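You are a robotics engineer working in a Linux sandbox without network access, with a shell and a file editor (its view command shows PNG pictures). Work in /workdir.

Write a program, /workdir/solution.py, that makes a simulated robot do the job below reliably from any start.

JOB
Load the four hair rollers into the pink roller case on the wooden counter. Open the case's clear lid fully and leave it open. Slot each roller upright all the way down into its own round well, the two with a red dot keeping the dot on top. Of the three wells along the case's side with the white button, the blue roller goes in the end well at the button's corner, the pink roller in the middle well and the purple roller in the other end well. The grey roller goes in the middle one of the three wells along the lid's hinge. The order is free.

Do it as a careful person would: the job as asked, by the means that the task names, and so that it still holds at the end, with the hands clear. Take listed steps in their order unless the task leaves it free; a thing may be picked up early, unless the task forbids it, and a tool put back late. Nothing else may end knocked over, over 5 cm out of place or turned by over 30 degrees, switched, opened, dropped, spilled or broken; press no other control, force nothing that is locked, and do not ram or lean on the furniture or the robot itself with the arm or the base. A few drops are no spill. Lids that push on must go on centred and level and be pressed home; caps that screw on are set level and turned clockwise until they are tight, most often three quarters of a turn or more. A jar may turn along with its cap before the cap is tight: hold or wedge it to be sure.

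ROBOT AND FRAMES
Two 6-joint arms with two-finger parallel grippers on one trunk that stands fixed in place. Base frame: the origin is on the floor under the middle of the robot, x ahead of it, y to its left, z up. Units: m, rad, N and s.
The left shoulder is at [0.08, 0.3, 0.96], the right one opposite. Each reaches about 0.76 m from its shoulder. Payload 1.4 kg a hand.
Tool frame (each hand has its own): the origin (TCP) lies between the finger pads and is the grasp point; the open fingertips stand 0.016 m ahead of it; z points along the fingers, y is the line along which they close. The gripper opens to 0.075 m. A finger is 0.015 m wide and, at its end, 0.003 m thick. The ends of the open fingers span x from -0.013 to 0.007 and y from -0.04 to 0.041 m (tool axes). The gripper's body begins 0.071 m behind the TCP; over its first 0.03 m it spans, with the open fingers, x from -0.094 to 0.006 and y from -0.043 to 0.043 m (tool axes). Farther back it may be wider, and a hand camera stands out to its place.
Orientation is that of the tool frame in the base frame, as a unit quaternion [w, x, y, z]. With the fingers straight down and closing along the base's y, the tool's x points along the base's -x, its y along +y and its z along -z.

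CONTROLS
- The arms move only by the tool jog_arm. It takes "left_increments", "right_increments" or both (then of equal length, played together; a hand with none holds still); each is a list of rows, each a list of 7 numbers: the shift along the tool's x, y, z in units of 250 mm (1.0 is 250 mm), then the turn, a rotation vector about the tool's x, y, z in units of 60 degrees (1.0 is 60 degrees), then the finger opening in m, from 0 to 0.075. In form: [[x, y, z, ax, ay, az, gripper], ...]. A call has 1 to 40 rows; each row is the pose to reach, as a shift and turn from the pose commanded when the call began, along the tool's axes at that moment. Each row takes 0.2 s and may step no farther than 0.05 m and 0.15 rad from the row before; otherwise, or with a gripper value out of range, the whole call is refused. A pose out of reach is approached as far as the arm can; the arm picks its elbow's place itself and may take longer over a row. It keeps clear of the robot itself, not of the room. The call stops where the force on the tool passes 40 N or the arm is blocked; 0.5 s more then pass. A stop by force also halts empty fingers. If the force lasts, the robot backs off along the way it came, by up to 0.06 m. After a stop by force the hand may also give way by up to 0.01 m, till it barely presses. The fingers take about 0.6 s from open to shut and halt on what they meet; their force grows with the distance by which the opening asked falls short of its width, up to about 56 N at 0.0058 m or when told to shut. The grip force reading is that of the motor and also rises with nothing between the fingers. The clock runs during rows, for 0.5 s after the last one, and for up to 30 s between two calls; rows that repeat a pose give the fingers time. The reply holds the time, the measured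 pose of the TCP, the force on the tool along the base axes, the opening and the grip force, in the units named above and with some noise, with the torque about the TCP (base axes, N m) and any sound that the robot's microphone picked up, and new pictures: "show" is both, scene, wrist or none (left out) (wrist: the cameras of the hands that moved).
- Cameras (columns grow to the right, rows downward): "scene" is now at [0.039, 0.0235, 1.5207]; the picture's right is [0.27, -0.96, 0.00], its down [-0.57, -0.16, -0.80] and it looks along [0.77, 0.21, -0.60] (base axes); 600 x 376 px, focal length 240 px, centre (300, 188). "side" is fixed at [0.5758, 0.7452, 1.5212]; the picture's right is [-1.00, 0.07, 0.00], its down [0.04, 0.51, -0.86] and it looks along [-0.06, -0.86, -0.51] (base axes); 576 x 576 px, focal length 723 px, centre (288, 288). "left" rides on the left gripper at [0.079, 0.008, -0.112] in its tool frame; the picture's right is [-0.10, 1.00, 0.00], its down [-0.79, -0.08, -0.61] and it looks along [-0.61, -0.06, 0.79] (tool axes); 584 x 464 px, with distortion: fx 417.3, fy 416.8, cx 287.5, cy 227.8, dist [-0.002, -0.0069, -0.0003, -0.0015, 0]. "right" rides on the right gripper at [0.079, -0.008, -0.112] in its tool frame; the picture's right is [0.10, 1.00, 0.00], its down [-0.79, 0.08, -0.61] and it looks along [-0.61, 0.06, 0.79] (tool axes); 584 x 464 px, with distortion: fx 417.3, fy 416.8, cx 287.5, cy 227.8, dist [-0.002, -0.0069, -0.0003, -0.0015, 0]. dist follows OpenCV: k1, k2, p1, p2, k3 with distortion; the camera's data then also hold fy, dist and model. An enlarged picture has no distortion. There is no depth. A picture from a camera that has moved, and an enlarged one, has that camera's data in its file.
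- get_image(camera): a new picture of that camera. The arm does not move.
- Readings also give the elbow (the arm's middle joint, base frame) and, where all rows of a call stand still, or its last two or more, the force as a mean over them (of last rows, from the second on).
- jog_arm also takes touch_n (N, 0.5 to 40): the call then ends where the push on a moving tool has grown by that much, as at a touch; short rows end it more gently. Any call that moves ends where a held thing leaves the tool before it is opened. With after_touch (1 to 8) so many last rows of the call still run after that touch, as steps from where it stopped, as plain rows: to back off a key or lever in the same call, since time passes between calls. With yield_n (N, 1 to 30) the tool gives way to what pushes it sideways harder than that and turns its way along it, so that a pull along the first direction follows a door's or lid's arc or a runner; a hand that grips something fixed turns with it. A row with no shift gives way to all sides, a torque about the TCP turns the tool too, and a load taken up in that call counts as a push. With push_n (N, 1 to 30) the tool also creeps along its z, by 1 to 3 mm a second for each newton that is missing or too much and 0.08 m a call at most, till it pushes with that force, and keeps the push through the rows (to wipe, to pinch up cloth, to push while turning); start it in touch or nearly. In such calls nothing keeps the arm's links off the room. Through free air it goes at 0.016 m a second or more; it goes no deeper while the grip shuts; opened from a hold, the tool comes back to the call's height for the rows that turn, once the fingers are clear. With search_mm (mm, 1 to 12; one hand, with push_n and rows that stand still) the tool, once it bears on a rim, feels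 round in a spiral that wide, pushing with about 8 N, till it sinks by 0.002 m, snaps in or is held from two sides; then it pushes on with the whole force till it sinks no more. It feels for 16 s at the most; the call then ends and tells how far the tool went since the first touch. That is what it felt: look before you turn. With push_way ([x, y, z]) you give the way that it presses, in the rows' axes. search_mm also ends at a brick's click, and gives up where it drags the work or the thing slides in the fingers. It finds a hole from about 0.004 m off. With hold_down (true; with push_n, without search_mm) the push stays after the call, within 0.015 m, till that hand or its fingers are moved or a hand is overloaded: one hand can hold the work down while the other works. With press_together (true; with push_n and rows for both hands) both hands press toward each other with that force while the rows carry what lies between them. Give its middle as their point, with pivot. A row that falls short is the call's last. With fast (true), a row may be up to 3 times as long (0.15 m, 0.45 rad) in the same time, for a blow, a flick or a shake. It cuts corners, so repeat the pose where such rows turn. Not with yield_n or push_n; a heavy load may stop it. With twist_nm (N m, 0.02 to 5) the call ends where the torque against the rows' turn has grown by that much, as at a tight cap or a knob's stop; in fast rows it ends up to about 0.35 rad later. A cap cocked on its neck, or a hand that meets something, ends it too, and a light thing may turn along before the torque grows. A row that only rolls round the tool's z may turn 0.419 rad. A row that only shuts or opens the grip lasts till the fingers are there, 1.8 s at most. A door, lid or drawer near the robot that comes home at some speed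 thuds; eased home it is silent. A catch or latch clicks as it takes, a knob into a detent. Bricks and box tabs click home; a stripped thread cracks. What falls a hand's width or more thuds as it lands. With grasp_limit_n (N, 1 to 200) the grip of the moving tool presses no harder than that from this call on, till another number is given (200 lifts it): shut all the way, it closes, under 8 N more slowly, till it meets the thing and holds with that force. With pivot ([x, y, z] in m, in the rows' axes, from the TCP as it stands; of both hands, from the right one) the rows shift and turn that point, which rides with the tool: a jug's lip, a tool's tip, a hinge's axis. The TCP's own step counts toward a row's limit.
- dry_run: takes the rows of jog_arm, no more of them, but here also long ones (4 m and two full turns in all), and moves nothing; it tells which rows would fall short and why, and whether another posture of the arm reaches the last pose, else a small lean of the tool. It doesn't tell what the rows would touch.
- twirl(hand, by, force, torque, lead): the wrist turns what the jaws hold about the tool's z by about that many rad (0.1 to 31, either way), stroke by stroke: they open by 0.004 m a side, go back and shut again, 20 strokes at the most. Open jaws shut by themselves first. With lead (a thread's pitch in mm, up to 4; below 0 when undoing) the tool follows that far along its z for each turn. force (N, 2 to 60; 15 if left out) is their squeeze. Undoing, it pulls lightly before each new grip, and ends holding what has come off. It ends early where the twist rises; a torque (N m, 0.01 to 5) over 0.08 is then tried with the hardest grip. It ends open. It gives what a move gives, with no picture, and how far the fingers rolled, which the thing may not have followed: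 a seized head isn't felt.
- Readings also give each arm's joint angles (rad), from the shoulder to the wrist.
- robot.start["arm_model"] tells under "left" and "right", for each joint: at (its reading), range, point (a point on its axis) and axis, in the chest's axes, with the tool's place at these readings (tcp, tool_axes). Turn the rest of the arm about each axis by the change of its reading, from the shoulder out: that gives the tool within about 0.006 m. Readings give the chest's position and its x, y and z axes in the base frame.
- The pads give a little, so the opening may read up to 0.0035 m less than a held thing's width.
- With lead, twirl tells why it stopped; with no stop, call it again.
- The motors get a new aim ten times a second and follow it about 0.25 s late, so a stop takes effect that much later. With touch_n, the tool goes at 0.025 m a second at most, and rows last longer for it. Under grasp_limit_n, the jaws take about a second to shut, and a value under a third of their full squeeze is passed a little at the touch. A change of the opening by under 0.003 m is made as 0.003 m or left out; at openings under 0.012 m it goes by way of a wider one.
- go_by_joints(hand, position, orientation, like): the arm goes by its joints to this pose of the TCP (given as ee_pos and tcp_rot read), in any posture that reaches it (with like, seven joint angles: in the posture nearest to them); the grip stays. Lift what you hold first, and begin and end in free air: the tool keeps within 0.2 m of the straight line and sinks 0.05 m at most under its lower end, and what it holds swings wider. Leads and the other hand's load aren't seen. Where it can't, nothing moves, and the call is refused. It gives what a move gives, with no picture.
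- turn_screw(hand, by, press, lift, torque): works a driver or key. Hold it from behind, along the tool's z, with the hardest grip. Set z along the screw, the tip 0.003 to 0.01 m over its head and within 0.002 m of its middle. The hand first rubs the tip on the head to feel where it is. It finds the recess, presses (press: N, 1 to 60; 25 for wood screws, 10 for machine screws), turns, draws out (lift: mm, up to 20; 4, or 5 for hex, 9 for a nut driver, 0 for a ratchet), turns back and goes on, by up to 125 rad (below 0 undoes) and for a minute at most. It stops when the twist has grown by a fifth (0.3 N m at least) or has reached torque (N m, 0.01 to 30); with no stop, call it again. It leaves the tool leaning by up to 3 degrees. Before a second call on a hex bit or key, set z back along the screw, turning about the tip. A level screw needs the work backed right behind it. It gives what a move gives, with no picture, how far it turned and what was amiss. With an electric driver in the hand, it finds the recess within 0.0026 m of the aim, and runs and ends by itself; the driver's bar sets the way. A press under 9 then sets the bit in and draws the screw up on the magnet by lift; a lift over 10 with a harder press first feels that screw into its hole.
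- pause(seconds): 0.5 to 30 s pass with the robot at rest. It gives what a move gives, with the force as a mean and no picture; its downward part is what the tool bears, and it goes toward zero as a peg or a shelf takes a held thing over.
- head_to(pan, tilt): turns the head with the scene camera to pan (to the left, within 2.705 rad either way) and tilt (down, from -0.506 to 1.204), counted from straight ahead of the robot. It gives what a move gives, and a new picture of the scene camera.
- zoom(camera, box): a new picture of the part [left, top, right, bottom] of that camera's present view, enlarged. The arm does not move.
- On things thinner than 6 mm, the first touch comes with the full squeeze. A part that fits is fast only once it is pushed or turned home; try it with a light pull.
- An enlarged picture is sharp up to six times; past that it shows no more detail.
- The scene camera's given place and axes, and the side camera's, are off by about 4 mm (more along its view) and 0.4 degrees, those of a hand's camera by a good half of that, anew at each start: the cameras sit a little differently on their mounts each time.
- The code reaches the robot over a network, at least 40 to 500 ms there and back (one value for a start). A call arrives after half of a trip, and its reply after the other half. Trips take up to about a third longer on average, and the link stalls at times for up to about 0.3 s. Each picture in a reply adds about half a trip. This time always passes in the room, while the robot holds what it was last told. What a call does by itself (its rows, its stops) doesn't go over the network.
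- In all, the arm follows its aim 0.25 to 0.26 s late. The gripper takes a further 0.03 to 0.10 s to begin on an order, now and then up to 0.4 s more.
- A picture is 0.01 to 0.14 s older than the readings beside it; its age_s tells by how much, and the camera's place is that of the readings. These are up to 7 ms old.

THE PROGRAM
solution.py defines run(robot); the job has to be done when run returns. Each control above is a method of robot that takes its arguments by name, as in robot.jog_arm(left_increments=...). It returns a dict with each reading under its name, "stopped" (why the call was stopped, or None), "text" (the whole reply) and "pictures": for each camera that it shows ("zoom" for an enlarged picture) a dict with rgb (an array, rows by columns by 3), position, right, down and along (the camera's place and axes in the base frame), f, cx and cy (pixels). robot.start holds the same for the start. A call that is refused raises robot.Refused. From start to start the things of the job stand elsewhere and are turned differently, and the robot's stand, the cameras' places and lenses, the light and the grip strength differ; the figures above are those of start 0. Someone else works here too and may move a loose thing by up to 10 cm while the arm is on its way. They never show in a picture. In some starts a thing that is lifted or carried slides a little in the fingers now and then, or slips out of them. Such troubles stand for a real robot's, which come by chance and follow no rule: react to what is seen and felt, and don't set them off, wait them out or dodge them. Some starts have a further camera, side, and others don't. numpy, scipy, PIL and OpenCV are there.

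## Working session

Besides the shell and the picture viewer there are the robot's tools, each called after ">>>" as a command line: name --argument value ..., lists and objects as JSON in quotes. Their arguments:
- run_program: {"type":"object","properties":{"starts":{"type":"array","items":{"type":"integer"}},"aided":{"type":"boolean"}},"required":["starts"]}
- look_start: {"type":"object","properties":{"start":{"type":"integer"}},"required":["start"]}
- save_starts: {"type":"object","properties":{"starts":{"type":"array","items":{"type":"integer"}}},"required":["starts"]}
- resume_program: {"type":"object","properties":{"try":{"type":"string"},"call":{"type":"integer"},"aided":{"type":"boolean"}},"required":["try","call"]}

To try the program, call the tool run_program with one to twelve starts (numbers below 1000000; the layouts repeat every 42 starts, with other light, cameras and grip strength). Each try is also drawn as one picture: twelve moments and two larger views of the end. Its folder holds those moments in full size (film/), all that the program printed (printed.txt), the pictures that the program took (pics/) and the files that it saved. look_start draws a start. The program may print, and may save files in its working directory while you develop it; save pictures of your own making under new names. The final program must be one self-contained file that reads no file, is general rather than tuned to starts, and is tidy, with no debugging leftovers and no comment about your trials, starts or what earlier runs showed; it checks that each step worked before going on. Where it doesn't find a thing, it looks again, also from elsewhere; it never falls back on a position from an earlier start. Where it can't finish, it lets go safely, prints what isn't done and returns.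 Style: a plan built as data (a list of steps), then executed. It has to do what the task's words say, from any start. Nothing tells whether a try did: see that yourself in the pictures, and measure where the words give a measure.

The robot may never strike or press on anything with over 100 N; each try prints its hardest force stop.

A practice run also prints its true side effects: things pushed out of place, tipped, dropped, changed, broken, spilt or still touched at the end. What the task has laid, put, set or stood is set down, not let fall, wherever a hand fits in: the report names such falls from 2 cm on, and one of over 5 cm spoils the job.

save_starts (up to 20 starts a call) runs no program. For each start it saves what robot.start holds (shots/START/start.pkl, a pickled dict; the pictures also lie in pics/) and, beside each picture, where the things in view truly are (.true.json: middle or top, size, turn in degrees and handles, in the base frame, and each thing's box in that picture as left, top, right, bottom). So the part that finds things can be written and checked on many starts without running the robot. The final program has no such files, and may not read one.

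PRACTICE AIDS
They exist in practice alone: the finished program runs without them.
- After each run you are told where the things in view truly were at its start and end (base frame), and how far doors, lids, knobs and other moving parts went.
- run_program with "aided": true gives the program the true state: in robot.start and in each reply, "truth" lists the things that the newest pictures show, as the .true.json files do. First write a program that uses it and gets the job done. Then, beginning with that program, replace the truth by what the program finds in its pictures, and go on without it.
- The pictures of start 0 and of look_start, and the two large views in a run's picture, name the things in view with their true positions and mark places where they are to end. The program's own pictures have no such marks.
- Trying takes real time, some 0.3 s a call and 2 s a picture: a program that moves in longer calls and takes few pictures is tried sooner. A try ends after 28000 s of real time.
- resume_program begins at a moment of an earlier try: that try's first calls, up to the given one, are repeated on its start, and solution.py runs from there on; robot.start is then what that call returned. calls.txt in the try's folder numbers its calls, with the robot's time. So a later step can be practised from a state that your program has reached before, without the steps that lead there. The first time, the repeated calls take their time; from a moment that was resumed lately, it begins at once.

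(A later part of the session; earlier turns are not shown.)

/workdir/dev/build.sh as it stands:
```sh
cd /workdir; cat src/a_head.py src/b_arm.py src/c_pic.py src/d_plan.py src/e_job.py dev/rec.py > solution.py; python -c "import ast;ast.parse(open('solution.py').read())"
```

```bash
cd /workdir && cat src/d_plan.py
```

```text
# ---------------------------------------------------------------- room to move

GRIP_DEPTH, RELEASE = 0.013, 0.007
HOVER, BEYOND, TIP, VIEW_PITCH = 0.014, 0.0045, np.radians(10), np.radians(60)
HOOKED, LID_OPEN = 58.0, 102.0


@dataclass
class World:
    """What is known of the counter; a roller that was not found has no pose."""
    case: Pose
    edge: float
    lid: float
    rollers: dict
    seated: frozenset

    def well(self, roller):
        return self.case.out([*roller.well, FLOOR])

    def loose(self):
        return [roller for roller in self.rollers if roller not in self.seated]

    def with_roller(self, roller, foot, seated):
        return replace(self, rollers={**self.rollers, roller: standing(foot)},
                       seated=self.seated | {roller} if seated else self.seated)

    def like(self, other):
        return (self.seated == other.seated and self.rollers.keys() == other.rollers.keys()
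                and np.linalg.norm(self.case.p - other.case.p) < 0.006
                and np.digitize(self.lid, [HOOKED, LID_OPEN]) == np.digitize(other.lid, [HOOKED, LID_OPEN])
                and all(np.linalg.norm(self.rollers[roller].p - other.rollers[roller].p) < 0.01 for roller in self.loose()))

    def counter(self):
        return Solid(Pose(np.array([self.edge + 1, 0, self.case.p[2] - 1]), np.eye(3)), np.ones(3))

    def fixtures(self):
        frames = [self.case] * len(CASE_BOXES) + [lid_frame(self.case, self.lid)] * len(LID_BOXES)
        return [self.counter()] + [Solid(Pose(frame.out(middle), frame.R), np.array(half))
                                   for frame, (middle, half) in zip(frames, CASE_BOXES + LID_BOXES)]

    def others(self, roller=None):
        return [Solid(pose, np.array([other.radius, LENGTH / 2])) for other, pose in self.rollers.items() if other != roller]

    def hidden_below(self, pose):
        """The height under which a well may hide a roller that is in or above the case."""
        return self.case.p[2] + RIM + 0.003 if pose.p[2] > self.case.p[2] + RIM - 0.005 else -np.inf

    def bare_spots(self, roller):
        spots = grid(self.edge + np.arange(0, 0.42, 0.002), self.case.p[1] + span(0.6, 0.002), [self.case.p[2]])
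        return spots[Solid(self.case, np.array(CASE_BOXES[0][1])).distance(spots) > roller.radius - 0.003]

    def free_spots(self, roller, near):
        """Places along the counter's edge with room around them, the best first."""
        spots = grid([self.edge + 0.05], self.case.p[1] + span(0.24, 0.04), [self.case.p[2]])
        room = np.min([solid.distance(spots) for solid in self.others(roller)] + [np.full(len(spots), 0.1)], 0)
        worth = room + 0.3 * np.minimum(np.abs(spots[:, 1] - self.case.p[1]), 0.16) - 0.2 * np.abs(spots[:, 1] - near[1])
        return [spots[i] for i in np.argsort(-worth) if room[i] > 0.05]

    def aloft(self, pose, load=None):
        """The nearest pose in the free space that lies above all rollers and in front of the case."""
        points, radii = hand_shape(OPEN, load)
        local = self.case.into(pose.out(points))
        way = unit(self.case.R.T @ pose.R[:, 2] * [1, 1, 0] + [0.3, 0, 0])
        back = way / max(way[0], 0.3) * max((local[:, 0] + radii).max() + 0.085, 0)
        return pose.shifted(max(0.08 - (local[:, 2] - radii).min(), 0) * UP - self.case.R @ back)


@dataclass
class Load:
    """A roller and its pose in the tool's frame. If it isn't to be stood up, up is the tool's direction that stays on top."""
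    roller: Roller
    pose: Pose
    up: np.ndarray = None

    def put(self, spot, azimuth):
        """The tool's pose that rests the roller on a spot, with the fingers pointing towards an azimuth."""
        R = along_axis(spot, self.pose.R[:, 2] if self.up is None else self.up).R.T
        R = turn((np.radians(azimuth) - np.arctan2(R[1, 2], R[0, 2])) * UP) @ R
        axis = R @ self.pose.R[:, 2]
        height = LENGTH / 2 * abs(axis[2]) + self.roller.radius * np.hypot(*axis[:2])
        return Pose(spot + height * UP - R @ self.pose.p, R)

    def opening(self, room=0.0):
        return 2 * (self.roller.radius + room)

    def fills(self, gap):
        return -0.0065 < gap - self.opening() < 0.003


@dataclass
class Solid:
    """A box with three half sizes, or a cylinder with a radius and a half length."""
    pose: Pose
    half: np.ndarray

    def distance(self, points):
        local = np.abs(self.pose.into(points))
        if len(self.half) == 2:
            local = np.stack([np.hypot(local[..., 0], local[..., 1]), local[..., 2]], -1)
        beyond = local - self.half
        return np.linalg.norm(np.maximum(beyond, 0), axis=-1) + np.minimum(beyond.max(-1), 0)


@cache
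def gripper_shape(opening):
    """Balls that cover the fingers, the gripper's body, and the camera on its stalk: x, y, z, radius."""
    balls = []
    for behind, side, across, outward in itertools.product((0, 0.008, 0.018, 0.03, 0.045, 0.06, 0.075), (-1, 1), (0, 0.5, 1), (0, 1)):
        balls.append([0.005 - across * (0.0105 + 0.84 * behind), side * (opening / 2 + outward * (0.003 + 0.4 * behind)),
                      0.016 - behind, 0])
    balls += [[x, y, z, 0.01] for x, y, z in itertools.product((-0.004, -0.044, -0.084), span(0.05, 0.025), (-0.07, -0.1))]
    balls += [[-0.04, 0, z, 0.045] for z in (-0.13, -0.18)]
    balls += [[x, 0, -0.09 - 0.3 * x, 0.009] for x in (0.02, 0.035, 0.05, 0.065)]
    return np.array(balls + [[0.086, y, -0.121, 0.015] for y in (-0.008, 0.008)])


def hand_shape(opening, load=None):
    """Points and radii in the tool's frame."""
    balls = gripper_shape(round(opening, 3))
    if load:
        skin = load.pose.out([load.roller.radius * heading(angle) + height * UP
                              for angle in range(0, 360, 45) for height in span(LENGTH / 2, LENGTH / 4)])
        balls = np.r_[balls, np.c_[skin, np.zeros(len(skin))]]
    return balls[:, :3], balls[:, 3]


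def tightness(room):
    return np.inf if room < 0.003 else 4 * np.exp((0.003 - room) / 0.004)


class Route:
    """Ways of one hand, each given as (poses, opening, load), and what they cost among obstacles."""

    def __init__(self, hand, *ways):
        self.hand, self.ways, self.known = hand, ways, {}
        poses = [pose for way in ways for pose in way[0]]
        spare = min(hand.spare_reach(pose) for pose in poses)
        self.strain = np.inf if spare < 0.005 else 3 * np.exp((0.005 - spare) / 0.005)
        self.strain += 0.5 * (hand.joints_for(poses[-1])[0][4] - hand.model.at[4]) ** 2

    @cached_property
    def swept(self):
        parts = []
        for poses, opening, load in self.ways:
            points, radii = hand_shape(opening, load)
            steps = poses[:1] + [pose for a, b in zip(poses, poses[1:]) for pose in between(a, b, 0.012, 0.1)]
            parts += [np.c_[pose.out(points), radii] for pose in steps]
        return np.concatenate(parts)

    def cost(self, solids):
        total = self.strain
        for solid in solids:
            if np.isfinite(total):
                key = solid.pose.p.tobytes() + solid.pose.R.tobytes()
                    self.known[key] = tightness((solid.distance(self.swept[:, :3]) - self.swept[:, 3]).min())
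                total += self.known[key]
        return total


# ---------------------------------------------------------------- the hand's ways

def grasp(roller, pose, pitch, azimuth=0.0):
    """A roller taken near its upper end; one that has fallen over is taken nearer to the fingertips."""
    R = tool_axes(azimuth, pitch)
    return Load(roller, Pose((LENGTH / 2 - GRIP_DEPTH) * UP - (0.005 if stands(pose) else 0.01) * R[:, 2], R).inverse())


def finger_room(pose):
    return 0.014 if stands(pose) else 0.008


def standing_off(pose, distance=0.045):
    return pose.shifted(-distance * pose.R[:, 2])


def way_in(world, pose, load=None, back=0.0):
    """From the free space to a pose: level at first, then steeply down."""
    high = world.aloft(pose, load)
    over = pose.shifted((high.p[2] - pose.p[2]) * UP - back * unit(pose.R[:, 2] * [1, 1, 0] + 1e-9))
    return [world.aloft(over, load), over, pose]


def way_up(world, tool, load):
    """With a load from the counter or out of a well into the free space."""
    on_case = np.isfinite(world.hidden_below(tool @ load.pose))
    return way_in(world, tool.shifted((0.012 + DEPTH * on_case) * UP), load, 0.02)[::-1]


def picking(world, hand, pose, load):
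    """The way to a roller, and the way up with it."""
    tool = pose @ load.pose.inverse()
    return Route(hand, (way_in(world, standing_off(tool)) + [tool], load.opening(finger_room(pose)), None),
                 (way_up(world, tool, load), load.opening(), load))


def seating(hand, load, well, azimuth):
    """Poses on the way into a well: nodding if the camera can't see it otherwise, hovering, and on its floor.

    The roller is tipped so that its edge nearest the arm is lowest, and it meets the rim a little beyond the middle.
    """
    outward = heading(hand.azimuth_to(well))
    entry, floor = (swung(load.put(foot, azimuth), np.r_[0, 0, 0, tip * np.cross(outward, UP)], foot)
                    for foot, tip in [(well + DEPTH * UP + BEYOND * outward, TIP), (well + 0.001 * outward, 0.7 * TIP)])
    nod = 1.5 * max(np.arccos(-entry.R[2, 2]) - VIEW_PITCH, 0)
    return hand.swivelled(entry, HOVER + 0.004, nod), hand.swivelled(entry, HOVER), floor


def placing(world, hand, load, spot, azimuth):
    """The way to just above a spot on the counter or in a well, down on to it, and away with open fingers."""
    if spot[2] - world.case.p[2] > FLOOR / 2:
        nodding, hover, tool = seating(hand, load, spot, azimuth)
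        way = way_in(world, nodding, load) + [hover]
    else:
        tool = load.put(spot, azimuth)
        way = way_in(world, tool.shifted(HOVER * UP), load, 0.03)
    return Route(hand, (way, load.opening(), load), ([way[-1], tool], load.opening(), None),
                 ([tool] + way_in(world, standing_off(tool, 0.035))[::-1], load.opening(RELEASE), None))


def hook_pose(case, angle, style, back=0.0):
    """The open hand on its side, with the lower fingertip under the lid's tab."""
    azimuth, pitch, roll = style
    R = case.R @ tool_axes(azimuth, pitch + 0.2 * angle, roll)
    tip = lid_frame(case, angle).out([-0.13 - back, 0, -0.048])
    return Pose(tip - R @ [0, -np.sign(R[2, 1]) * OPEN / 2, 0.016], R)


def push_pose(case, angle, style):
    """The shut hand, with the fingers' sloping backs against the lid's free edge."""
    azimuth, across = style
    R = case.R @ tool_axes(azimuth, 85 + 0.25 * (angle - 65))
    return Pose(lid_frame(case, angle).out([-0.128, across, -0.072]) - R @ [-0.0223, 0, -0.004], R)


def hooking(world, hand, style):
    arc = [hook_pose(world.case, angle, style) for angle in np.linspace(world.lid, 76, 6)]
    return Route(hand, (way_in(world, hook_pose(world.case, world.lid, style, 0.028)) + arc, OPEN, None))


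def pushing(world, hand, style):
    arc = [push_pose(world.case, angle, style) for angle in np.linspace(world.lid - 10, LID_STOP + 1, 4)]
    return Route(hand, ([arc[0].shifted(-0.09 * world.case.R[:, 0])] + arc, 0.0, None))


# ---------------------------------------------------------------- planning

@dataclass
class Step:
    """One step of a plan: what a hand does, and the world as it should be afterwards."""
    action: str
    hand: Hand
    details: tuple
    outcome: World


def cheapest(options):
    return min(options, key=itemgetter(0), default=(np.inf, None))


class Planner:
    """Chooses hands, grasps and the order, and sets rollers aside that are in the way or can't be seated as they are."""
    # The angles between the fingers and a roller's axis that are tried; below zero the camera is at its upper end.
    SEATING = (42, 46, 49, 52, 55, 58, 61, 63, 65, 67, 69, 71, 73, 76)
    SHIFTING = (30, 38, 46, 54)
    RIGHTING = (30, 45, 55, 65, 75, 85, 95, 105, -35, -45, -55, -65, -75, -85)
    TURNING = (35, 45, 55, 65, 115, 125, 135, -45, -55, -65, -115, -125, -135, -145)
    SHIFT_COST, UNDONE_COST = 3.5, 100.0

    def __init__(self, hands):
        self.hands, self.routes = hands, {}

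    def pick(self, world, hand, roller, pitch):
        """The cost of taking a roller, with its pose and how it then lies in the fingers."""
        found = world.rollers[roller]
        key = ("pick", hand.side, roller, pitch, found.p.tobytes())
        if key not in self.routes:
            self.routes[key] = []
            outward = heading(hand.azimuth_to(found.p))
            for pose in [found] if roller.dotted or stands(found) else [found, flipped(found)]:
                for azimuth in np.degrees(np.arctan2(pose.R[2, 1], pose.R[2, 0])) + np.arange(0, 360, 12):
                    load = grasp(roller, pose, pitch, azimuth)
                    tool = pose @ load.pose.inverse()
                    ahead = tool.R[:, 2] @ outward > 0.6 * np.hypot(*tool.R[:2, 2])
                    if (ahead or not stands(pose)) and hand.spare_reach(tool) > 0:
                        self.routes[key].append((picking(world, hand, pose, load), (pose, load)))
        solids = world.fixtures() + world.others(roller)
        return cheapest((route.cost(solids), grip) for route, grip in self.routes[key])

    def place(self, world, hand, load, spot):
        """The cost of putting a load on a spot, with the fingers' azimuth. If it is laid down, its top should face the arm."""
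        key = ("place", hand.side, load.roller, np.r_[load.pose.p, load.pose.R[:, 2]].round(3).tobytes(), str(load.up), spot.tobytes())
        if key not in self.routes:
            self.routes[key] = []
            ahead = hand.azimuth_to(spot)
            for azimuth in ahead + (span(40, 8) if load.pose.R[0, 2] < 0 and load.up is None else span(144, 12)):
                tool = load.put(spot, azimuth)
                if hand.spare_reach(tool) > -0.03:
                    away = tool.R @ load.pose.R[:, 2] @ heading(ahead)
                    self.routes[key].append((placing(world, hand, load, spot, azimuth), 10 * away, azimuth))
        solids = world.fixtures() + world.others(load.roller)
        return cheapest((route.cost(solids) + away, azimuth) for route, away, azimuth in self.routes[key])

    def carry(self, world, roller, spot, seat=False):
        """The cheapest step that stands a roller on a spot, with its cost."""
        pose, best = world.rollers[roller], (np.inf, None)
        pitches = self.SEATING if seat else self.SHIFTING if stands(pose) else self.RIGHTING
        for hand, pitch in itertools.product(self.hands, pitches):
            there = self.place(world, hand, grasp(roller, pose, pitch), spot)[0]
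            there += (abs(pitch) - 46) ** 2 / 600 + seat * max(pitch - 67, 0) ** 2 / 25
            if there < best[0]:
                here, grip = self.pick(world, hand, roller, pitch)
                if here + there < best[0]:
                    best = (here + there, Step("seat" if seat else "set_aside", hand, (*grip, spot),
                                               world.with_roller(roller, spot, seat)))
        return best

    def turn_round(self, world, roller, spot):
        """The cheapest step that lays a fallen roller down where and how it can be stood up, with its cost."""
        options = []
        for hand, pitch in itertools.product(self.hands, self.TURNING):
            here, grip = self.pick(world, hand, roller, pitch)
            if np.isfinite(here):
                pose, load = grip
                load = replace(load, up=load.pose.R @ unit(pose.R[2] * [1, 1, 0]))
                options.append((here + self.place(world, hand, load, spot)[0], Step("set_aside", hand, (pose, load, spot), world)))
        return cheapest(options)

    def lid_step(self, world):
        if world.lid < HOOKED:
            styles = [(hand, (-12 * hand.outward, pitch, roll)) for hand in self.hands for pitch, roll in grid((58, 52), (90, -90))]
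            action, way, angle = "hook_lid", hooking, 73.0
        else:
            styles = [(hand, (-12 * hand.outward, 0.05 * hand.outward)) for hand in self.hands]
            action, way, angle = "push_lid", pushing, LID_STOP
        solids, outcome = [world.counter()] + world.others(), replace(world, lid=angle)
        return cheapest((way(world, hand, style).cost(solids), Step(action, hand, (style,), outcome)) for hand, style in styles)

    def loading(self, world, known):
        """The cheapest steps that open the lid and seat as many rollers as can be, with their cost."""
        key = (world.lid, world.seated)
        if key not in known:
            if world.lid < LID_OPEN:
                firsts = [self.lid_step(world)]
            else:
                firsts = [self.carry(world, roller, world.well(roller), True)
                          for roller in world.loose() if stands(world.rollers[roller])]
            options = [(self.UNDONE_COST * (len(world.loose()) + (world.lid < LID_OPEN)), [])]
            for cost, step in firsts:
                if np.isfinite(cost):
                    more, steps = self.loading(step.outcome, known)
                    options.append((cost + more, [step] + steps))
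            known[key] = cheapest(options)
        return known[key]

    def arranging(self, world, shifts):
        """The same, with up to so many rollers set aside beforehand."""
        best = self.loading(world, {})
        if best[0] > 3 * self.SHIFT_COST and shifts:
            firsts = [self.carry(world, roller, spot) for roller in world.loose()
                      for spot in world.free_spots(roller, world.rollers[roller].p)[:3]]
            for depth, (cost, step) in itertools.product(range(shifts), sorted(firsts, key=itemgetter(0))):
                if cost + self.SHIFT_COST < best[0] and (depth == 0 or best[0] > self.UNDONE_COST):
                    more, steps = self.arranging(step.outcome, depth)
                    best = cheapest([best, (cost + self.SHIFT_COST + more, [step] + steps)])
        return best

    def plan(self, world):
        """The list of steps that is left to do. A roller that has fallen over is seen to before anything else."""
        fallen = [roller for roller in world.loose() if not stands(world.rollers[roller])]
        for rescue in (self.carry, self.turn_round):
            cost, step = cheapest(rescue(world, roller, spot) for roller in fallen
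                                  for spot in world.free_spots(roller, world.case.p)[:4])
            if np.isfinite(cost):
                return [step]
        return self.arranging(world, 2)[1]
```

```bash
cd /workdir && cat src/e_job.py && cat dev/rec.py dev/exp2.py
```

```text
# ---------------------------------------------------------------- the head camera

class Head:
    """Surveys the counter with the head camera, and with the cameras of the parked hands where that isn't enough."""
    GAZES = [(0.0, 0.75), (0.45, 0.75), (-0.45, 0.75), (0.0, 0.5)]
    LIKELY, SURE = 0.55, 0.75

    def __init__(self, robot, hands):
        self.robot, self.hands, self.wide = robot, hands, None

    def close_up(self, points):
        pixels = self.wide.project(np.asarray(points))
        size = np.array([self.wide.width, self.wide.height])
        box = size * np.clip((np.ptp(pixels, axis=0) / size).max(), 1 / 6, 1)
        corner = np.clip((pixels.min(0) + pixels.max(0) - box) / 2, 0, size - box)
        reply = self.robot.zoom(camera="scene", box=[round(v) for v in (*corner, *(corner + box))])
        return Picture(reply["pictures"]["zoom"], self.wide.white)

    def view_of_case(self, case):
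        return self.close_up(case.out([[-0.09, -0.12, 0], [-0.09, 0.12, 0], [0.07, 0, 0.275]]))

    def view_of_counter(self, case, aside=0.0):
        return self.close_up(case.p + grid([-0.3, 0.1], [aside - 0.36, aside + 0.33], [0, LENGTH]))

    def find_case(self, level):
        """Try the large pink patches in one view after another; level is roughly the counter's height."""
        for pan, tilt in self.GAZES:
            self.wide = Picture(self.robot.head_to(pan=pan, tilt=tilt)["pictures"]["scene"])
            pink = cv2.morphologyEx((self.wide.likeness(PINK) > 0.5).astype(np.uint8), cv2.MORPH_CLOSE, np.ones((5, 5)))
            _, _, stats, middles = cv2.connectedComponentsWithStats(pink)
            patches = [middle for middle, area in zip(middles[1:], stats[1:, cv2.CC_STAT_AREA]) if area > 250]
            for middle in sorted(patches, key=lambda middle: abs(middle[0] - self.wide.centre[0]))[:3]:
                guess = Pose(self.wide.on_level(middle, level + RIM) - RIM * UP, np.eye(3))
                picture = self.view_of_case(guess)
                spread = np.diag([0.05, 0.05, 0.0, 0, 0, 0.1])
                spread[:3, 2] = 0.03 * unit(picture.pose.p - guess.p)
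                case, rims = fit_case(picture, guess, spread, guess.p, grid([0], [0], span(3, 1), [0], [0], span(4.8, 0.8)), 90)
                if rims.mean() > 0.45:
                    return case
        raise Failed("the roller case was not found")

    def follow_case(self, case, lift):
        """A close view of the case, its pose and the rims that show. Its height is left open by about lift."""
        for _ in range(2):
            picture = self.view_of_case(case)
            seen, rims = fit_case(picture, case, np.diag([0.01, 0.01, lift, 0, 0, 0.05]), case.p,
                                  grid([0], [0], [0], [0], [0], span(6, 1)), 150)
            if rims.mean() > 0.3 and np.linalg.norm(seen.p - case.p) < 0.03:
                return picture, seen, rims
            case = seen if rims.mean() > 0.3 else self.find_case(case.p[2])
        raise Failed("the wells of the roller case were not seen")

    @staticmethod
    def find_edge(picture, case):
        """How far ahead the counter's front edge lies: where the bright top takes over from the darker front."""
        ahead = np.arange(0.25, case.p[0] - 0.07, 0.001)
        pixels = picture.project(grid(ahead, case.p[1] + span(0.15, 0.01), [case.p[2]])).reshape(len(ahead), -1, 2)
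        wood = np.median(sample(picture.likeness(WOOD), pixels), 1) > 0.5
        first = len(wood) - 1 - np.argmin(wood[::-1] | (np.arange(len(wood)) < 60))
        light = np.median(sample(picture.log[..., 0], pixels), 1)[first + 5:first + 40]
        return ahead[first + 7 + (light[4:] - light[:-4]).argmax()]

    @staticmethod
    def hides_rims(picture, case, rims, roller, pose):
        """Whether the rims are missing from the picture where this roller would hide them."""
        points = case.out(rim_curves()[0])[:, None]
        sights = points + unit(picture.pose.p - points) * np.arange(0.002, 0.09, 0.002)[:, None]
        hidden = Solid(pose, np.array([roller.radius, LENGTH / 2])).distance(sights).min(1) < -0.003
        return hidden.sum() > 4 and rims[hidden].mean() < 0.6

    @staticmethod
    def seated_pose(picture, world, roller):
        """The roller's pose if it stands on the floor of its well, the right way up."""
        well = standing(world.well(roller))
        above = world.hidden_below(well) + 0.003
        pose, share = fit_roller(picture, roller, well, np.diag([0.004, 0.004, 0.0005, 0.01, 0.01, 0]),
                                 grid(span(2, 0.4), span(2, 0.4), [0], [0], [0], [0]), above)
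        marks, red = end_marks(picture, roller, pose)
        score = outline_scores(picture, roller, [pose.p], [UP], above)[0]
        inside = np.linalg.norm(pose.p - well.p) < WELL_RADIUS - roller.radius + 0.003
        NOTE("seated?", roller.name, share, score, marks, red, (pose.p - well.p) * 1000)
        return pose if inside and share > 0.45 and score > 0.3 and marks > 0.3 and (red > 0.45 or not roller.dotted) else None

    def on_counter(self, picture, world, roller):
        """Places on the counter where the roller may be, with their scores after a closer look."""
        spots = world.bare_spots(roller)
        finds = sorted((find(picture, roller, spots) for find in (find_standing, find_lying)), key=itemgetter(0), reverse=True)
        for score, pose in finds:
            if score > 0.4:
                close = picture if "dist" in picture.data else self.close_up([pose.p])
                near = spots[np.linalg.norm((spots - pose.p)[:, :2], axis=1) < 0.03]
                (upright, first), (fallen, second) = find_standing(close, roller, near), find_lying(close, roller, near)
                NOTE("close", roller.name, score, pose.p, "upright", upright, "fallen", fallen)
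                yield (upright, first) if upright > fallen - 0.06 else (fallen, second)

    def sightings(self, world, roller, overview, case_view, rims):
        """Scores and poses for a loose roller: in the middle of the counter, on the case, then from elsewhere."""
        yield from self.on_counter(overview, world, roller)
        score, pose = find_askew(case_view, roller, world.case)
        NOTE("askew", roller.name, score, pose and (pose.p, pose.R[:, 2]))
        if score > self.LIKELY and self.hides_rims(case_view, world.case, rims, roller, pose):
            yield score, pose
        for hand in self.hands:
            yield from self.on_counter(self.view_of_counter(world.case, 0.35 * hand.outward), world, roller)
            yield from self.on_counter(hand.look(), world, roller)

    def loose_pose(self, world, roller, last, overview, *case_data):
        if last is not None and stands(last):
            spots = world.bare_spots(roller)
            score, pose = find_standing(overview, roller, spots[np.linalg.norm((spots - last.p)[:, :2], axis=1) < 0.008])
            if score > self.LIKELY and stands(pose) and np.linalg.norm(pose.p - last.p) < 0.004:
                return pose
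        best = (self.LIKELY, None)
        for sighting in self.sightings(world, roller, overview, *case_data):
            best = max(best, sighting, key=itemgetter(0))
            if best[0] > self.SURE:
                break
        NOTE("found", roller.name, best[0], best[1] and (best[1].p, best[1].R[:, 2]))
        return best[1]

    def survey(self, before=None):
        if before:
            picture, case, rims = self.follow_case(before.case, 0.0002)
        else:
            picture, case, rims = self.follow_case(self.find_case(COUNTER_HEIGHT), 0.01)
        overview = self.view_of_counter(case)
        world = World(case, before.edge if before else self.find_edge(overview, case), lid_angle(picture, case), {}, frozenset())
        NOTE("survey", case.p, turn_vector(case.R)[2], rims.mean(), "lid", world.lid, "edge", world.edge)
        for roller in ROLLERS:
            filled = self.hides_rims(picture, case, rims, roller, standing(world.well(roller)))
            pose = self.seated_pose(picture, world, roller) if filled else None
            if pose:
                world.seated |= {roller}
            pose = pose or self.loose_pose(world, roller, before and before.rollers.get(roller), overview, picture, rims)
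            if pose:
                world.rollers[roller] = pose
        return world

    def check_unmoved(self, world):
        """Before a hand goes down: whatever the head camera can still see has to be where it was."""
        picture = self.view_of_counter(world.case)
        self.check_case(picture, world)
        for roller in world.loose():
            self.check_stays(picture, world, roller, 0.72)

    @staticmethod
    def check_case(picture, world):
        near, far = (fit_case(picture, world.case, np.diag([0.03, 0.03, 0.0002, 0, 0, 0.05]), world.case.p, [np.zeros(6)], shift)
                     for shift in (4, 100))
        NOTE("unmoved", near[1].mean(), far[1].mean(), (far[0].p - world.case.p) * 1000)
        if far[1].mean() > near[1].mean() + 0.2:
            raise Failed("the case was moved")

    @staticmethod
    def check_stays(picture, world, roller, least):
        known = world.rollers[roller]
        score, pose = (find_standing if stands(known) else find_lying)(picture, roller, world.bare_spots(roller))
        NOTE("stays", roller.name, score, pose and (pose.p - known.p) * 1000)
        if score > least and np.linalg.norm(pose.p - known.p) > 0.015:
            raise Failed(f"the {roller.name} roller was moved")


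# ---------------------------------------------------------------- doing the steps

class Worker:
    """Carries out one step of a plan."""
    GRIP_FORCE = 40

    def __init__(self, hand, head, world):
        self.hand, self.head, self.world = hand, head, world
        self.case, self.load = world.case, None

    def travel(self, pose, opening=None):
        """Through the free space to a pose in it."""
        start, end = self.hand.joints, self.hand.joints_for(pose)[0]
        stops = np.linspace(start, end, 2 + int(np.abs(end - start).max() / 0.5))[1:-1]
        self.hand.move(*[self.world.aloft(self.hand.true_pose(joints), self.load) for joints in stops], pose, opening=opening)

    def approach(self, pose, opening):
        first, *rest = way_in(self.world, pose)
        self.travel(first, opening)
        self.head.check_unmoved(self.world)
        self.hand.move(*rest, step=0.015)

    def see_case(self, picture, shift, turn_size, least):
        """Bring the case's pose into line with this hand's picture of it; tells whether enough of its rims showed."""
        reach = round(3 * shift * picture.pixels_per_metre(self.case.p))
        case, rims = fit_case(picture, self.case, np.diag([shift] * 3 + [turn_size] * 3), self.hand.pose.p, [np.zeros(6)], reach)
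        NOTE("see_case", rims.mean(), (case.p - self.world.case.p) * 1000, np.degrees(turn_vector(case.R @ self.world.case.R.T)))
        if rims.mean() > least:
            self.case = case
        return rims.mean() > least

    def calibrate(self):
        hand, case, side = self.hand, self.world.case, self.hand.outward
        for offset, azimuth, pitch, roll in [((-0.19, 0.12, 0.18), -22, 38, 0), ((-0.21, -0.02, 0.15), 5, 45, 0),
                                             ((-0.13, 0.03, 0.15), -25, 50, 25), ((-0.11, 0.04, 0.135), -23, 58, 0)]:
            hand.move(Pose(case.p + np.multiply(offset, [1, side, 1]), tool_axes(side * azimuth, pitch, side * roll)))
            picture = hand.look()
            spread = np.diag([0.01] * 3 + [0.05] * 3) * (0.5 if hand.fixes else 1)
            spread[:3, :3], spread[3:, 3:] = spread[0, 0] * picture.pose.R, spread[3, 3] * picture.pose.R
            trials = grid([0], [0], span(1.2, 0.6), [0], [0], span(2, 0.5))
            seen, rims = fit_case(picture, case, spread, picture.pose.p, trials, 25 if hand.fixes else 80)
            NOTE("fix", rims.mean(), (seen.p - case.p) * 1000)
            if rims.mean() > 0.4:
                hand.learn(case @ seen.inverse() @ picture.pose)
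        NOTE("errors", hand.errors * 1000)
        if len(hand.fixes) < 3:
            raise Failed(f"the {hand.side} hand camera did not see the wells")

    # -- the lid

    def swing(self, pose_at, angle, end):
        """Lead the lid along its arc, leaning into it by as much as the soft arm falls behind."""
        lead = np.zeros(6)
        for _ in range(25):
            goal = min(angle + (6 if angle < 15 else 12), end)
            self.hand.move(*[pose_at(a).nudged(lead) for a in np.linspace(angle, goal, 4)[1:]], step=0.006, touching=True)
            lead += 0.7 * pose_at(goal).minus(self.hand.pose)
            angle = min(np.arange(-15, end + 10, 0.5), key=lambda a: np.linalg.norm(pose_at(a).p - self.hand.pose.p))
            NOTE("swing", goal, angle, lead * 1000)
            if angle > end - 1.2:
                return
            if np.linalg.norm(lead[:3]) > 0.09:
                break
        raise Failed("the lid did not follow")

    def hook_lid(self, style):
        self.approach(hook_pose(self.case, self.world.lid, style, 0.028), OPEN)
        if not self.see_case(self.hand.look(), 0.004, 0.012, 0.25):
            raise Failed("the case was not where it had been")
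        self.hand.settle(hook_pose(self.case, self.world.lid, style, 0.018))
        self.hand.move(hook_pose(self.case, self.world.lid, style), step=0.005)
        self.swing(lambda angle: hook_pose(self.case, angle, style), self.world.lid, 76)

    def push_lid(self, style):
        first = push_pose(self.case, self.world.lid - 10, style)
        self.hand.move(first.shifted(-0.09 * self.case.R[:, 0]), opening=0.0)
        self.head.check_unmoved(self.world)
        self.hand.move(first, step=0.015)
        self.swing(lambda angle: push_pose(self.case, angle, style), self.world.lid - 10, LID_STOP + 1.5)

    # -- taking a roller and putting it down

    def see_loose(self, roller, expected, limit):
        picture = self.hand.look()
        spread = np.diag([0.005] * 3 + [0.02 if stands(expected) else 0.08] * 3)
        spread[:3, :3] = 0.005 * picture.pose.R
        steps = span(limit / 0.005, 0.4)
        pose, share = fit_roller(picture, roller, expected, spread, grid(steps, steps, steps[::2], [0], [0], [0]),
                                 self.world.hidden_below(expected))
        NOTE("see_loose", roller.name, share, (pose.p - expected.p) * 1000, np.degrees(turn_vector(pose.R @ expected.R.T)))
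        if share > 0.45:
            return Pose(pose.p, expected.R) if stands(expected) else pose
        self.head.check_stays(picture, self.world, roller, 0.55)
        return expected

    def see_load(self, picture):
        """Follow how the roller lies in the fingers."""
        roller, tool = self.load.roller, self.hand.pose
        if not self.load.fills(self.hand.gap):
            raise Failed(f"the {roller.name} roller slipped")
        expected = tool @ self.load.pose
        above = self.world.hidden_below(expected)
        spread = np.zeros((6, 6))
        spread[:3, :3], spread[3:, 3:] = tool.R * [0.004, 0.002, 0.004], tool.R * [0.015, 0.1, 0.015]
        pose, share = fit_roller(picture, roller, expected, spread, (), above)
        if share < 0.7:
            trials = grid(span(5, 0.5), [0], span(4, 0.5), [0], span(3.6, 0.6), [0])
            pose, share = fit_roller(picture, roller, expected, spread, trials, above)
        NOTE("see_held", share, tool.into(pose.p) * 1000, np.degrees(np.arctan2(*-(tool.R.T @ pose.R)[::2, 2])))
        if share > 0.4:
            self.load = replace(self.load, pose=tool.inverse() @ pose)

    def pick(self, pose, load):
        hand, roller, tool = self.hand, load.roller, load.pose.inverse()
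        self.approach(standing_off(pose @ tool), load.opening(finger_room(pose)))
        pose = self.see_loose(roller, pose, 0.016)
        hand.settle(standing_off(pose @ tool, 0.035), 0.005 if stands(pose) else 0.003)
        for _ in range(3):
            hand.move(pose @ tool, step=0.008)
            hand.settle(pose @ tool)
            pose = self.see_loose(roller, pose, 0.008)
            if np.linalg.norm(hand.pose.into(pose.p) - load.pose.p) < 0.0035:
                break
        load = replace(load, pose=Pose(hand.pose.into(pose.p) * [1, 0, 1], load.pose.R))
        hand.grip(0.0, grasp_limit_n=self.GRIP_FORCE)
        NOTE("gap", hand.gap * 1000)
        self.load = load
        if not load.fills(hand.gap):
            self.release()
            raise Failed(f"the {roller.name} roller was missed")
        hand.move(*way_up(self.world, hand.pose, load), step=0.015)
        self.see_load(hand.look())

    def best_azimuth(self, spot):
        return Planner([self.hand]).place(self.world, self.hand, self.load, spot)

    def release(self):
        self.hand.grip(self.load.opening(RELEASE))
        self.load = None
        self.hand.move(standing_off(self.hand.pose, 0.035), step=0.008)

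    def set_down(self, spots):
        """Put the roller on the first spot that can be reached: as planned, or else the way it hangs in the fingers."""
        hand = self.hand
        for up, spot in itertools.product([self.load.up, hand.pose.R[2]], spots):
            self.load = replace(self.load, up=up)
            cost, azimuth = self.best_azimuth(spot)
            if np.isfinite(cost):
                first, *rest = way_in(self.world, self.load.put(spot + HOVER * UP, azimuth), self.load, 0.03)
                self.travel(first)
                hand.move(*rest, step=0.015)
                self.see_load(hand.look())
                hand.move(self.load.put(spot + 0.006 * UP, azimuth), self.load.put(spot - 0.006 * UP, azimuth), step=0.004, touching=True)
                return self.release()
        raise Failed(f"there is no place to set the {self.load.roller.name} roller down")

    def set_aside(self, pose, load, spot):
        self.pick(pose, load)
        self.set_down([spot] + self.world.free_spots(load.roller, spot))

    # -- seating a roller

    def well(self):
        return self.case.out([*self.load.roller.well, FLOOR])

    def offset(self, turns=0.0):
        """How far the held roller's lower end lies beyond the middle of its well, beside it, and above its floor."""
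        outward = heading(self.hand.azimuth_to(self.well()))
        foot = (self.hand.true_pose(self.hand.joints + turns, self.hand.slack) @ self.load.pose).out(-LENGTH / 2 * UP)
        return np.array([outward, np.cross(UP, outward), UP]) @ (foot - self.well())

    def tip(self):
        """How far the held roller leans towards the arm."""
        return -np.arcsin((self.hand.pose @ self.load.pose).R[:, 2] @ heading(self.hand.azimuth_to(self.well())))

    def turns_to(self, joint, axis, value):
        """The turn of one joint that brings one of the three offsets to a value."""
        return 0.01 * joint * (value - self.offset()[axis]) / (self.offset(0.01 * joint) - self.offset())[axis]

    def line_up(self):
        """Get to a place from which the shoulder alone lowers the roller on to the well's mouth."""
        hand, joints = self.hand, [BASE, SHOULDER, WRIST]
        for _ in range(6):
            picture = hand.look()
            if np.arccos(-hand.pose.R[2, 2]) < VIEW_PITCH + 0.14:
                self.see_case(picture, 0.003, 0.008, 0.15)
            self.see_load(picture)
            base, shoulder, wrist = least_squares(lambda x: 1000 * (self.offset(x @ joints) - [BEYOND, 0, DEPTH]), np.zeros(3)).x
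            NOTE("foot", "base", base * 700, "wrist", wrist * 170)
            turns = base * BASE * (abs(base) > 0.002) + wrist * WRIST * (abs(wrist) > 0.014)
            if not turns.any():
                return abs(self.tip() - TIP) < 0.8 * TIP
            if not HOVER / 2 < self.offset(turns)[2] - DEPTH < 2 * HOVER:
                turns += shoulder * SHOULDER + self.turns_to(SHOULDER, 2, self.offset()[2] + HOVER)
            hand.nudge(turns)
        return False

    def enter(self, floor):
        """Dip the roller's low edge into the well, draw it back so that the rim guides the rest in, and lower it."""
        hand = self.hand
        for _ in range(3):
            if self.offset()[2] > DEPTH + 0.003:
                hand.nudge(self.turns_to(SHOULDER, 2, DEPTH - 0.002), touching=True)
                NOTE("foot", "dip")
        for _ in range(3):
            if self.offset()[0] > 0.001 and self.offset()[2] > DEPTH - 0.005:
                hand.nudge(self.turns_to(WRIST, 0, -0.001), touching=True)
                NOTE("foot", "draw")
        hand.move(floor, step=0.004, touching=True)
        NOTE("foot", "floor")
        for _ in range(2):
            if 0.004 < self.offset()[2] < DEPTH - 0.003:
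                hand.nudge(self.turns_to(SHOULDER, 2, -0.001), touching=True)
                NOTE("foot", "sink")
        self.see_load(hand.look())
        NOTE("foot", "entered", np.degrees(self.tip()))
        return self.offset()[2] < 0.008 and abs(self.tip()) < 1.7 * TIP

    def seat(self, pose, load, well):
        hand = self.hand
        self.pick(pose, load)
        for attempt in range(5):
            cost, azimuth = self.best_azimuth(well)
            NOTE("azimuth", cost, azimuth)
            if not np.isfinite(cost):
                raise Failed(f"the {load.roller.name} roller can't reach its well as it lies in the fingers")

            def poses():
                return seating(hand, self.load, self.well(), azimuth)

            if attempt == 0:
                self.travel(way_in(self.world, poses()[0], self.load)[0])
                picture = hand.look()
                if not self.see_case(picture, 0.004, 0.012, 0.25):
                    self.head.check_case(self.head.view_of_counter(self.case), self.world)
                self.see_load(picture)
                NOTE("foot")
                hand.move(*way_in(self.world, poses()[0], self.load)[1:], step=0.012)
                NOTE("TRIALS", self, poses)
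            else:
                hand.move(poses()[0], step=0.006)
            if self.line_up():
                if self.enter(poses()[2]):
                    return self.release()
                hand.move(hand.pose.shifted((DEPTH + HOVER - self.offset()[2]) * UP), step=0.005, touching=True)
        raise Failed(f"the {load.roller.name} roller did not go into its well")

    def withdraw(self):
        """Put down what the hand still holds, and take the hand out of the way."""
        hand = self.hand
        if self.load and hand.gap > self.load.roller.radius:
            hand.move(*way_up(self.world, hand.pose, self.load), step=0.01)
            self.set_down(self.world.free_spots(self.load.roller, hand.pose.p))
        self.load = None
        hand.move(*way_in(self.world, standing_off(hand.pose, 0.01))[::-1], step=0.015)
        self.travel(hand.parking, OPEN)


# ---------------------------------------------------------------- the job

def attempt(robot, action, *details):
    """Run one action; tells whether it went well, and prints why not."""
    try:
        action(*details)
        return True
    except (Failed, robot.Refused) as trouble:
        print(trouble)
        NOTE("FAILED", trouble)
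        return False


def work(robot, hands, head, worlds):
    """Plan and carry out steps until none is left. Each survey is added to worlds."""
    for _ in range(16):
        world = worlds[-1]
        plan = [Step("calibrate", hand, (), world) for hand in hands if len(hand.fixes) < 3] or Planner(hands).plan(world)
        NOTE("PLAN", plan)
        if not plan:
            return
        for step in plan:
            worker = Worker(step.hand, head, worlds[-1])
            NOTE("STEP", [step])
            attempt(robot, getattr(worker, step.action), *step.details)
            if not any(attempt(robot, worker.withdraw) for _ in range(3)):
                raise Failed(f"the {step.hand.side} hand could not get clear")
            worlds.append(head.survey(worlds[-1]))
            if not worlds[-1].like(step.outcome):
                break


def run(robot):
    hands = [Hand(robot, side) for side in ("left", "right")]
    head, worlds = Head(robot, hands), []
    for hand in hands:
        attempt(robot, hand.move, hand.parking)
    if attempt(robot, lambda: worlds.append(head.survey())):
        attempt(robot, work, robot, hands, head, worlds)
    undone = [f"the {roller.name} roller is not in its well" for roller in ROLLERS if not worlds or roller not in worlds[-1].seated]
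    if not worlds or worlds[-1].lid < LID_OPEN:
        undone.append("the lid is not fully open")
    print("Not done: " + "; ".join(undone) if undone else "Done: the lid is open and all four rollers are in their wells")

import pickle, sys, time, traceback
class Rec:
    """development only: records every call"""
    def __init__(s, robot): s._r=robot; s.start=robot.start; s.Refused=robot.Refused; s.log=[]; s.last=robot.start
    def __getattr__(s, name):
        f=getattr(s._r,name)
        def g(**k):
            o=f(**k); s.last=o
            s.log.append((name,k,{a:(b if a!='pictures' else {c:{x:y for x,y in p.items() if x!='rgb'} for c,p in b.items()}) for a,b in o.items()}))
            return o
        return g
_out=open('out.txt','w'); _notes=[]
def _f(a):
    if isinstance(a,np.ndarray): return '['+' '.join(('%.1f' if np.abs(a).max()>1.3 else '%.3f')%v for v in a.ravel())+']'
    if isinstance(a,(float,np.floating)): return '%.3f'%a if abs(a)<1 else '%.1f'%a
    if isinstance(a,Step):
        l=[d for d in a.details if isinstance(d,Load)]
        return a.action+':'+a.hand.side[0]+(':%s%d'%(l[0].roller.name,np.degrees(np.arctan2(-l[0].pose.R[0,2],-l[0].pose.R[2,2])).round())+('' if l[0].up is None else 'lay') if l else '')
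    if isinstance(a,(tuple,list)): return '('+' '.join(map(_f,a))+')'
    return str(a)
def NOTE(*a):
    extra=''
    if a[0]=='TRIALS':
        if 'trials' in globals(): trials(*a[1:])
        return
    if a[0]=='foot':
        w=sys._getframe(1).f_locals['self']; rad=heading(w.hand.azimuth_to(w.well())); B=np.array([rad,np.cross(UP,rad),UP])
        a=('foot',w.offset()*1000)+a[1:]
        if REC.last.get('truth') and REC.log[-1][0]=='get_image':
            T=REC.last['truth']
            rs=[r for r in T if r['name'] in('heated roller','hair curler')]; ws=[r for r in T if 'well' in r['name']]
            if rs:
                r=min(rs,key=lambda r:np.linalg.norm(r['centre']-w.hand.pose.p)); _notes.append(('truth',len(REC.log),r,ws))
                if ws: _W[:]=[x for x in _W if x['name'] not in [y['name'] for y in ws]]+ws
                if _W:
                    t=min(_W,key=lambda x:np.linalg.norm(x['top']-w.case.out([*w.load.roller.well,FLOOR])))
                    mine=w.case.into((w.hand.pose@w.load.pose).p)-[*w.load.roller.well,FLOOR]
                    extra=' err '+_f(B@(mine-(np.array(r['centre'])-t['top']))*1000)+' tilt %s'%r['tilt']
    print(f'[{len(REC.log)}]',*map(_f,a),extra,file=_out,flush=True)
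_W=[]
_look=Hand.look
def _look2(self):
    p=_look(self); _notes.append(('look',len(REC.log),self.side,p.pose.p,p.pose.R,self.pose.p,self.pose.R)); return p
Hand.look=_look2
_run=run
def run(robot):
    global REC
    REC=Rec(robot)
    try: _run(REC)
    except Exception:
        traceback.print_exc(file=_out); _out.flush(); raise
    finally: pickle.dump((robot.start,REC.log,_notes),open('log.pkl','wb'))
def trials(self,poses):
    if self.load.roller.name=='pink': return
    hand=self.hand
    for er,et in [(0,0),(0,3),(-2,0),(3,-3),(4,0)] if self.load.roller.dotted else [(4,3),(-2,0)]:
        self.line_up()
        if er or et: hand.nudge(et/700*BASE-er/170*WRIST+er/170*.36*SHOULDER)
        NOTE('foot','TRIAL',er,et)
        ok=self.enter(poses()[2])
        NOTE('RESULT',self.load.roller.name,er,et,ok)
        hand.move(hand.pose.shifted((DEPTH + HOVER - self.offset()[2]) * UP), step=0.005, touching=True)
        hand.move(poses()[0],step=0.006)
```

```bash
cd /workdir && cat dev/lib.py && cat dev/t15.py && ls runs
```

```text
import sys,pickle,json,glob,os
exec(open('/workdir/src/a_head.py').read()); exec(open('/workdir/src/b_arm.py').read()); exec(open('/workdir/src/c_pic.py').read()); exec(open('/workdir/src/d_plan.py').read())
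NOTES=[]
def NOTE(*a): NOTES.append(a)
from scipy.ndimage import map_coordinates
np.set_printoptions(precision=4,suppress=True,linewidth=200)
from PIL import Image
def loadpic(path):
    d=json.load(open(path.replace('.png','.json'))); d['rgb']=np.array(Image.open(path).convert('RGB')); return d
def reading(o,side):
    w,x,y,z=o[side+'_tcp_rot']; return Pose(np.array(o[side+'_ee_pos']),Rotation.from_quat([x,y,z,w]).as_matrix())
def track(run):
    start,log,notes=pickle.load(open(run+'/log.pkl','rb'))[:3]; out={}
    for side in('left','right'):
        K=Kinematics(start,side); cmd=reading(start,side); rec=[]
        for i,(n,k,o) in enumerate(log):
            if n=='jog_arm' and side+'_increments' in k:
                path=[K.solve(cmd)[0]]
                for r in k[side+'_increments']:
                    c=cmd@Pose(np.array(r[:3])*.25,turn(np.array(r[3:6])*np.radians(60))); path.append(K.solve(c)[0])
                cmd=c; m=reading(o,side)
                rec.append(dict(i=i+1,path=np.array(path),q=K.solve(m)[0],cmd=cmd,meas=m,stopped=o['stopped'],oor='out of reach' in o['text'],spare=K.solve(cmd)[1],F=np.array(o[side+'_wrist_force'])))
        out[side]=(K,rec)
    return start,out

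def named(t):
    o={}
    for r in t:
        if r['name']=='hair curler': o['pink' if r['size'][0]<0.032 else 'blue']=r
    hv=sorted([r for r in t if r['name']=='heated roller'],key=lambda r:r['centre'][1])
    if len(hv)==2: o['grey'],o['purple']=hv
    return o
RL={r.name:r for r in ROLLERS}
def looks(run):
    """call -> (picture with calibrated pose, tcp pose, truth list)"""
    start,log,notes=pickle.load(open(run+'/log.pkl','rb'))
    files=[f for f in sorted(glob.glob(run+'/pics/*.png')) if ('_left' in f or '_right' in f) and '/000_' not in f]
    L=[n for n in notes if n[0]=='look']; assert len(L)==len(files),(len(L),len(files))
    out={}
    for f,(_,call,side,cp,cR,tp,tR) in zip(files,L):
        def make(f=f,cp=cp,cR=cR):
            p=Picture(loadpic(f)); p.pose=Pose(cp,cR); return p
        out[call]=(make,Pose(tp,tR),log[call-1][2].get('truth'),f)
    return out
def show(p,items,name=None,sc=2):
    im=cv2.resize(p.rgb[...,::-1],None,fx=sc,fy=sc,interpolation=cv2.INTER_CUBIC)
    for P,col in items:
        for u,v in p.project(P): cv2.circle(im,(int(round((u+.5)*sc-.5)),int(round((v+.5)*sc-.5))),1,col,-1)
    if name: cv2.imwrite(name,im)
    return im

def headwhite(run):
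    return Picture(loadpic(sorted(glob.glob(run+'/pics/*_scene.png'))[1])).white
def zooms(run):
    """(call, file, truth, kind) of the head zooms of a run"""
    start,log,notes=pickle.load(open(run+'/log.pkl','rb'))
    files=sorted(glob.glob(run+'/pics/*_zoom.png'))
    calls=[(i+1,k,o) for i,(n,k,o) in enumerate(log) if n=='zoom']
    assert len(calls)==len(files)
    return [(c,f,o.get('truth'),k['box']) for (c,k,o),f in zip(calls,files)]
exec(open('dev/lib.py').read())
import time,types
rng=np.random.default_rng(int(sys.argv[3]) if len(sys.argv)>3 else 0)
for n in range(int(sys.argv[1]),int(sys.argv[2])):
    st=pickle.load(open(f'shots/{n}/start.pkl','rb')); t=[]
    for f in glob.glob(f'shots/{n}/pics/*.true.json'):
        for r in json.load(open(f))['things']:
            if not any(r['name']==u['name'] and r.get('centre')==u.get('centre') for u in t): t.append(r)
    o=named(t)
    if len(o)<4: print(n,'incomplete'); continue
    y0=[r for r in t if 'roller set lid' in r['name']][0]['pivot'][1]
    hands=[Hand(types.SimpleNamespace(start=st),s) for s in('left','right')]
    for h in hands: h.errors=rng.normal(size=17)*ERROR_SIZE*0.6
    w=World(Pose(np.array([.71,y0,.85]),np.eye(3)),.47,0.,{RL[k]:along_axis(r['centre'],UP) for k,r in o.items()},frozenset())
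    t0=time.time(); c,steps=Planner(hands).plan(w)
    d=lambda s: s.action[:5]+':'+s.hand.side[0]+(':'+s.roller.name[:2]+'%d'%np.degrees(np.arctan2(-s.details[0].R[0,2],-s.details[0].R[2,2])).round() if s.roller else str(s.details[0][1:]).replace(' ','') if s.action[0]=='h' else '')
    print(n,y0,'%.1f'%c,' '.join(map(d,steps)),'%.0fs'%(time.time()-t0),flush=True)
003_start0
004_start0
004_start3
005_start0
006_start0
007_start0
008_start0
009_start0
010_start0
011_start0
012_start0
013_start0
013_start1
013_start2
014_start2
015_start3
016_start3
```

```bash
cd /workdir && sh dev/build.sh && cat dev/exp2.py >> solution.py && python -c "import solution"
```

```text
(no output)
```

>>> run_program --starts '[3]' --aided true

```text
start 3: the program ran to its end; ended at 618 s after 348 calls; force stops 0; side effects: none; picture: runs/017_start3/film.png
truly, at the start (base frame, m): heated roller set lid middle [0.689, -0.01, 0.938], turned to -0.0 degrees (shut 0.0, open 105.0); heated roller middle [0.52, 0.013, 0.88], turned 168.0 degrees; back middle roller well top [0.736, -0.01, 0.885], turned -90.0 degrees; heated roller middle [0.575, 0.15, 0.88], turned 70.0 degrees; front left roller well top [0.684, 0.05, 0.885], turned -90.0 degrees; hair curler middle [0.576, -0.049, 0.88], turned 133.0 degrees; front middle roller well top [0.684, -0.01, 0.885], turned -90.0 degrees; hair curler middle [0.529, -0.183, 0.88], turned 24.0 degrees; front right roller well top [0.684, -0.07, 0.885], turned -90.0 degrees; morning pill organiser Sunday lid middle [0.525, 0.347, 0.872], turned to -0.0 degrees (shut 0.0, open 115.0); morning pill organiser Saturday lid middle [0.524, 0.378, 0.872], turned to -0.0 degrees (shut 0.0, open 115.0); morning pill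 organiser Friday lid middle [0.523, 0.409, 0.872], turned to -0.0 degrees (shut 0.0, open 115.0); morning pill organiser Thursday lid middle [0.522, 0.44, 0.872], turned to -0.0 degrees (shut 0.0, open 115.0); morning pill organiser middle [0.525, 0.44, 0.86], turned -88.0 degrees; morning pill organiser Wednesday lid middle [0.521, 0.471, 0.872], turned to -0.0 degrees (shut 0.0, open 115.0); morning pill organiser Tuesday lid middle [0.52, 0.502, 0.872], turned to -0.0 degrees (shut 0.0, open 115.0)
truly, at the end (base frame, m): heated roller set lid middle [0.774, -0.011, 1.046], turned to 104.9 degrees (shut 0.0, open 105.0); heated roller middle [0.738, -0.01, 0.915], turned 180.0 degrees; back middle roller well top [0.738, -0.011, 0.885], turned -90.0 degrees; heated roller middle [0.686, 0.049, 0.915], turned 75.0 degrees; front left roller well top [0.686, 0.049, 0.885], turned -90.0 degrees; hair curler middle [0.688, -0.013, 0.915], turned 124.0 degrees; front middle roller well top [0.686, -0.011, 0.885], turned -90.0 degrees; hair curler middle [0.687, -0.071, 0.915], turned 35.0 degrees; front right roller well top [0.686, -0.071, 0.885], turned -90.0 degrees; morning pill organiser Saturday lid middle [0.524, 0.378, 0.872], turned to -0.0 degrees (shut 0.0, open 115.0); morning pill organiser Sunday lid middle [0.525, 0.347, 0.872], turned to -0.0 degrees (shut 0.0, open 115.0); morning pill organiser Friday lid middle [0.523, 0.409, 0.872], turned to -0.0 degrees (shut 0.0, open 115.0); morning pill organiser Thursday lid middle [0.522, 0.44, 0.872], turned to -0.0 degrees (shut 0.0, open 115.0); morning pill organiser middle [0.525, 0.44, 0.86], turned -88.0 degrees; saline cap middle [0.61, 0.44, 0.972], turned -90.0 degrees; saline bottle middle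 [0.61, 0.44, 0.909], turned -90.0 degrees
truly, parts that move: heated roller set lid turns from 0 (shut) to 105 (open) degrees: -0 at the start, -0 to 105 on the way, 104.9 at the end; morning pill organiser Sunday lid turns from 0 (shut) to 115 (open) degrees: -0 at the start, -0 to -0 on the way, -0 at the end; morning pill organiser Saturday lid turns from 0 (shut) to 115 (open) degrees: -0 at the start, -0 to -0 on the way, -0 at the end; morning pill organiser Friday lid turns from 0 (shut) to 115 (open) degrees: -0 at the start, -0 to -0 on the way, -0 at the end; morning pill organiser Thursday lid turns from 0 (shut) to 115 (open) degrees: -0 at the start, -0 to -0 on the way, -0 at the end; morning pill organiser Wednesday lid turns from 0 (shut) to 115 (open) degrees: -0 at the start, -0 to -0 on the way, -0 at the end; morning pill organiser Tuesday lid turns from 0 (shut) to 115 (open) degrees: -0 at the start, -0 to -0 on the way, -0 at the end; heated roller set power button slides from 0 (shut) to 3 (open) mm: -0 at the start, -0 to -0 on the way, -0 at the end
Done: the lid is open and all four rollers are in their wells
```

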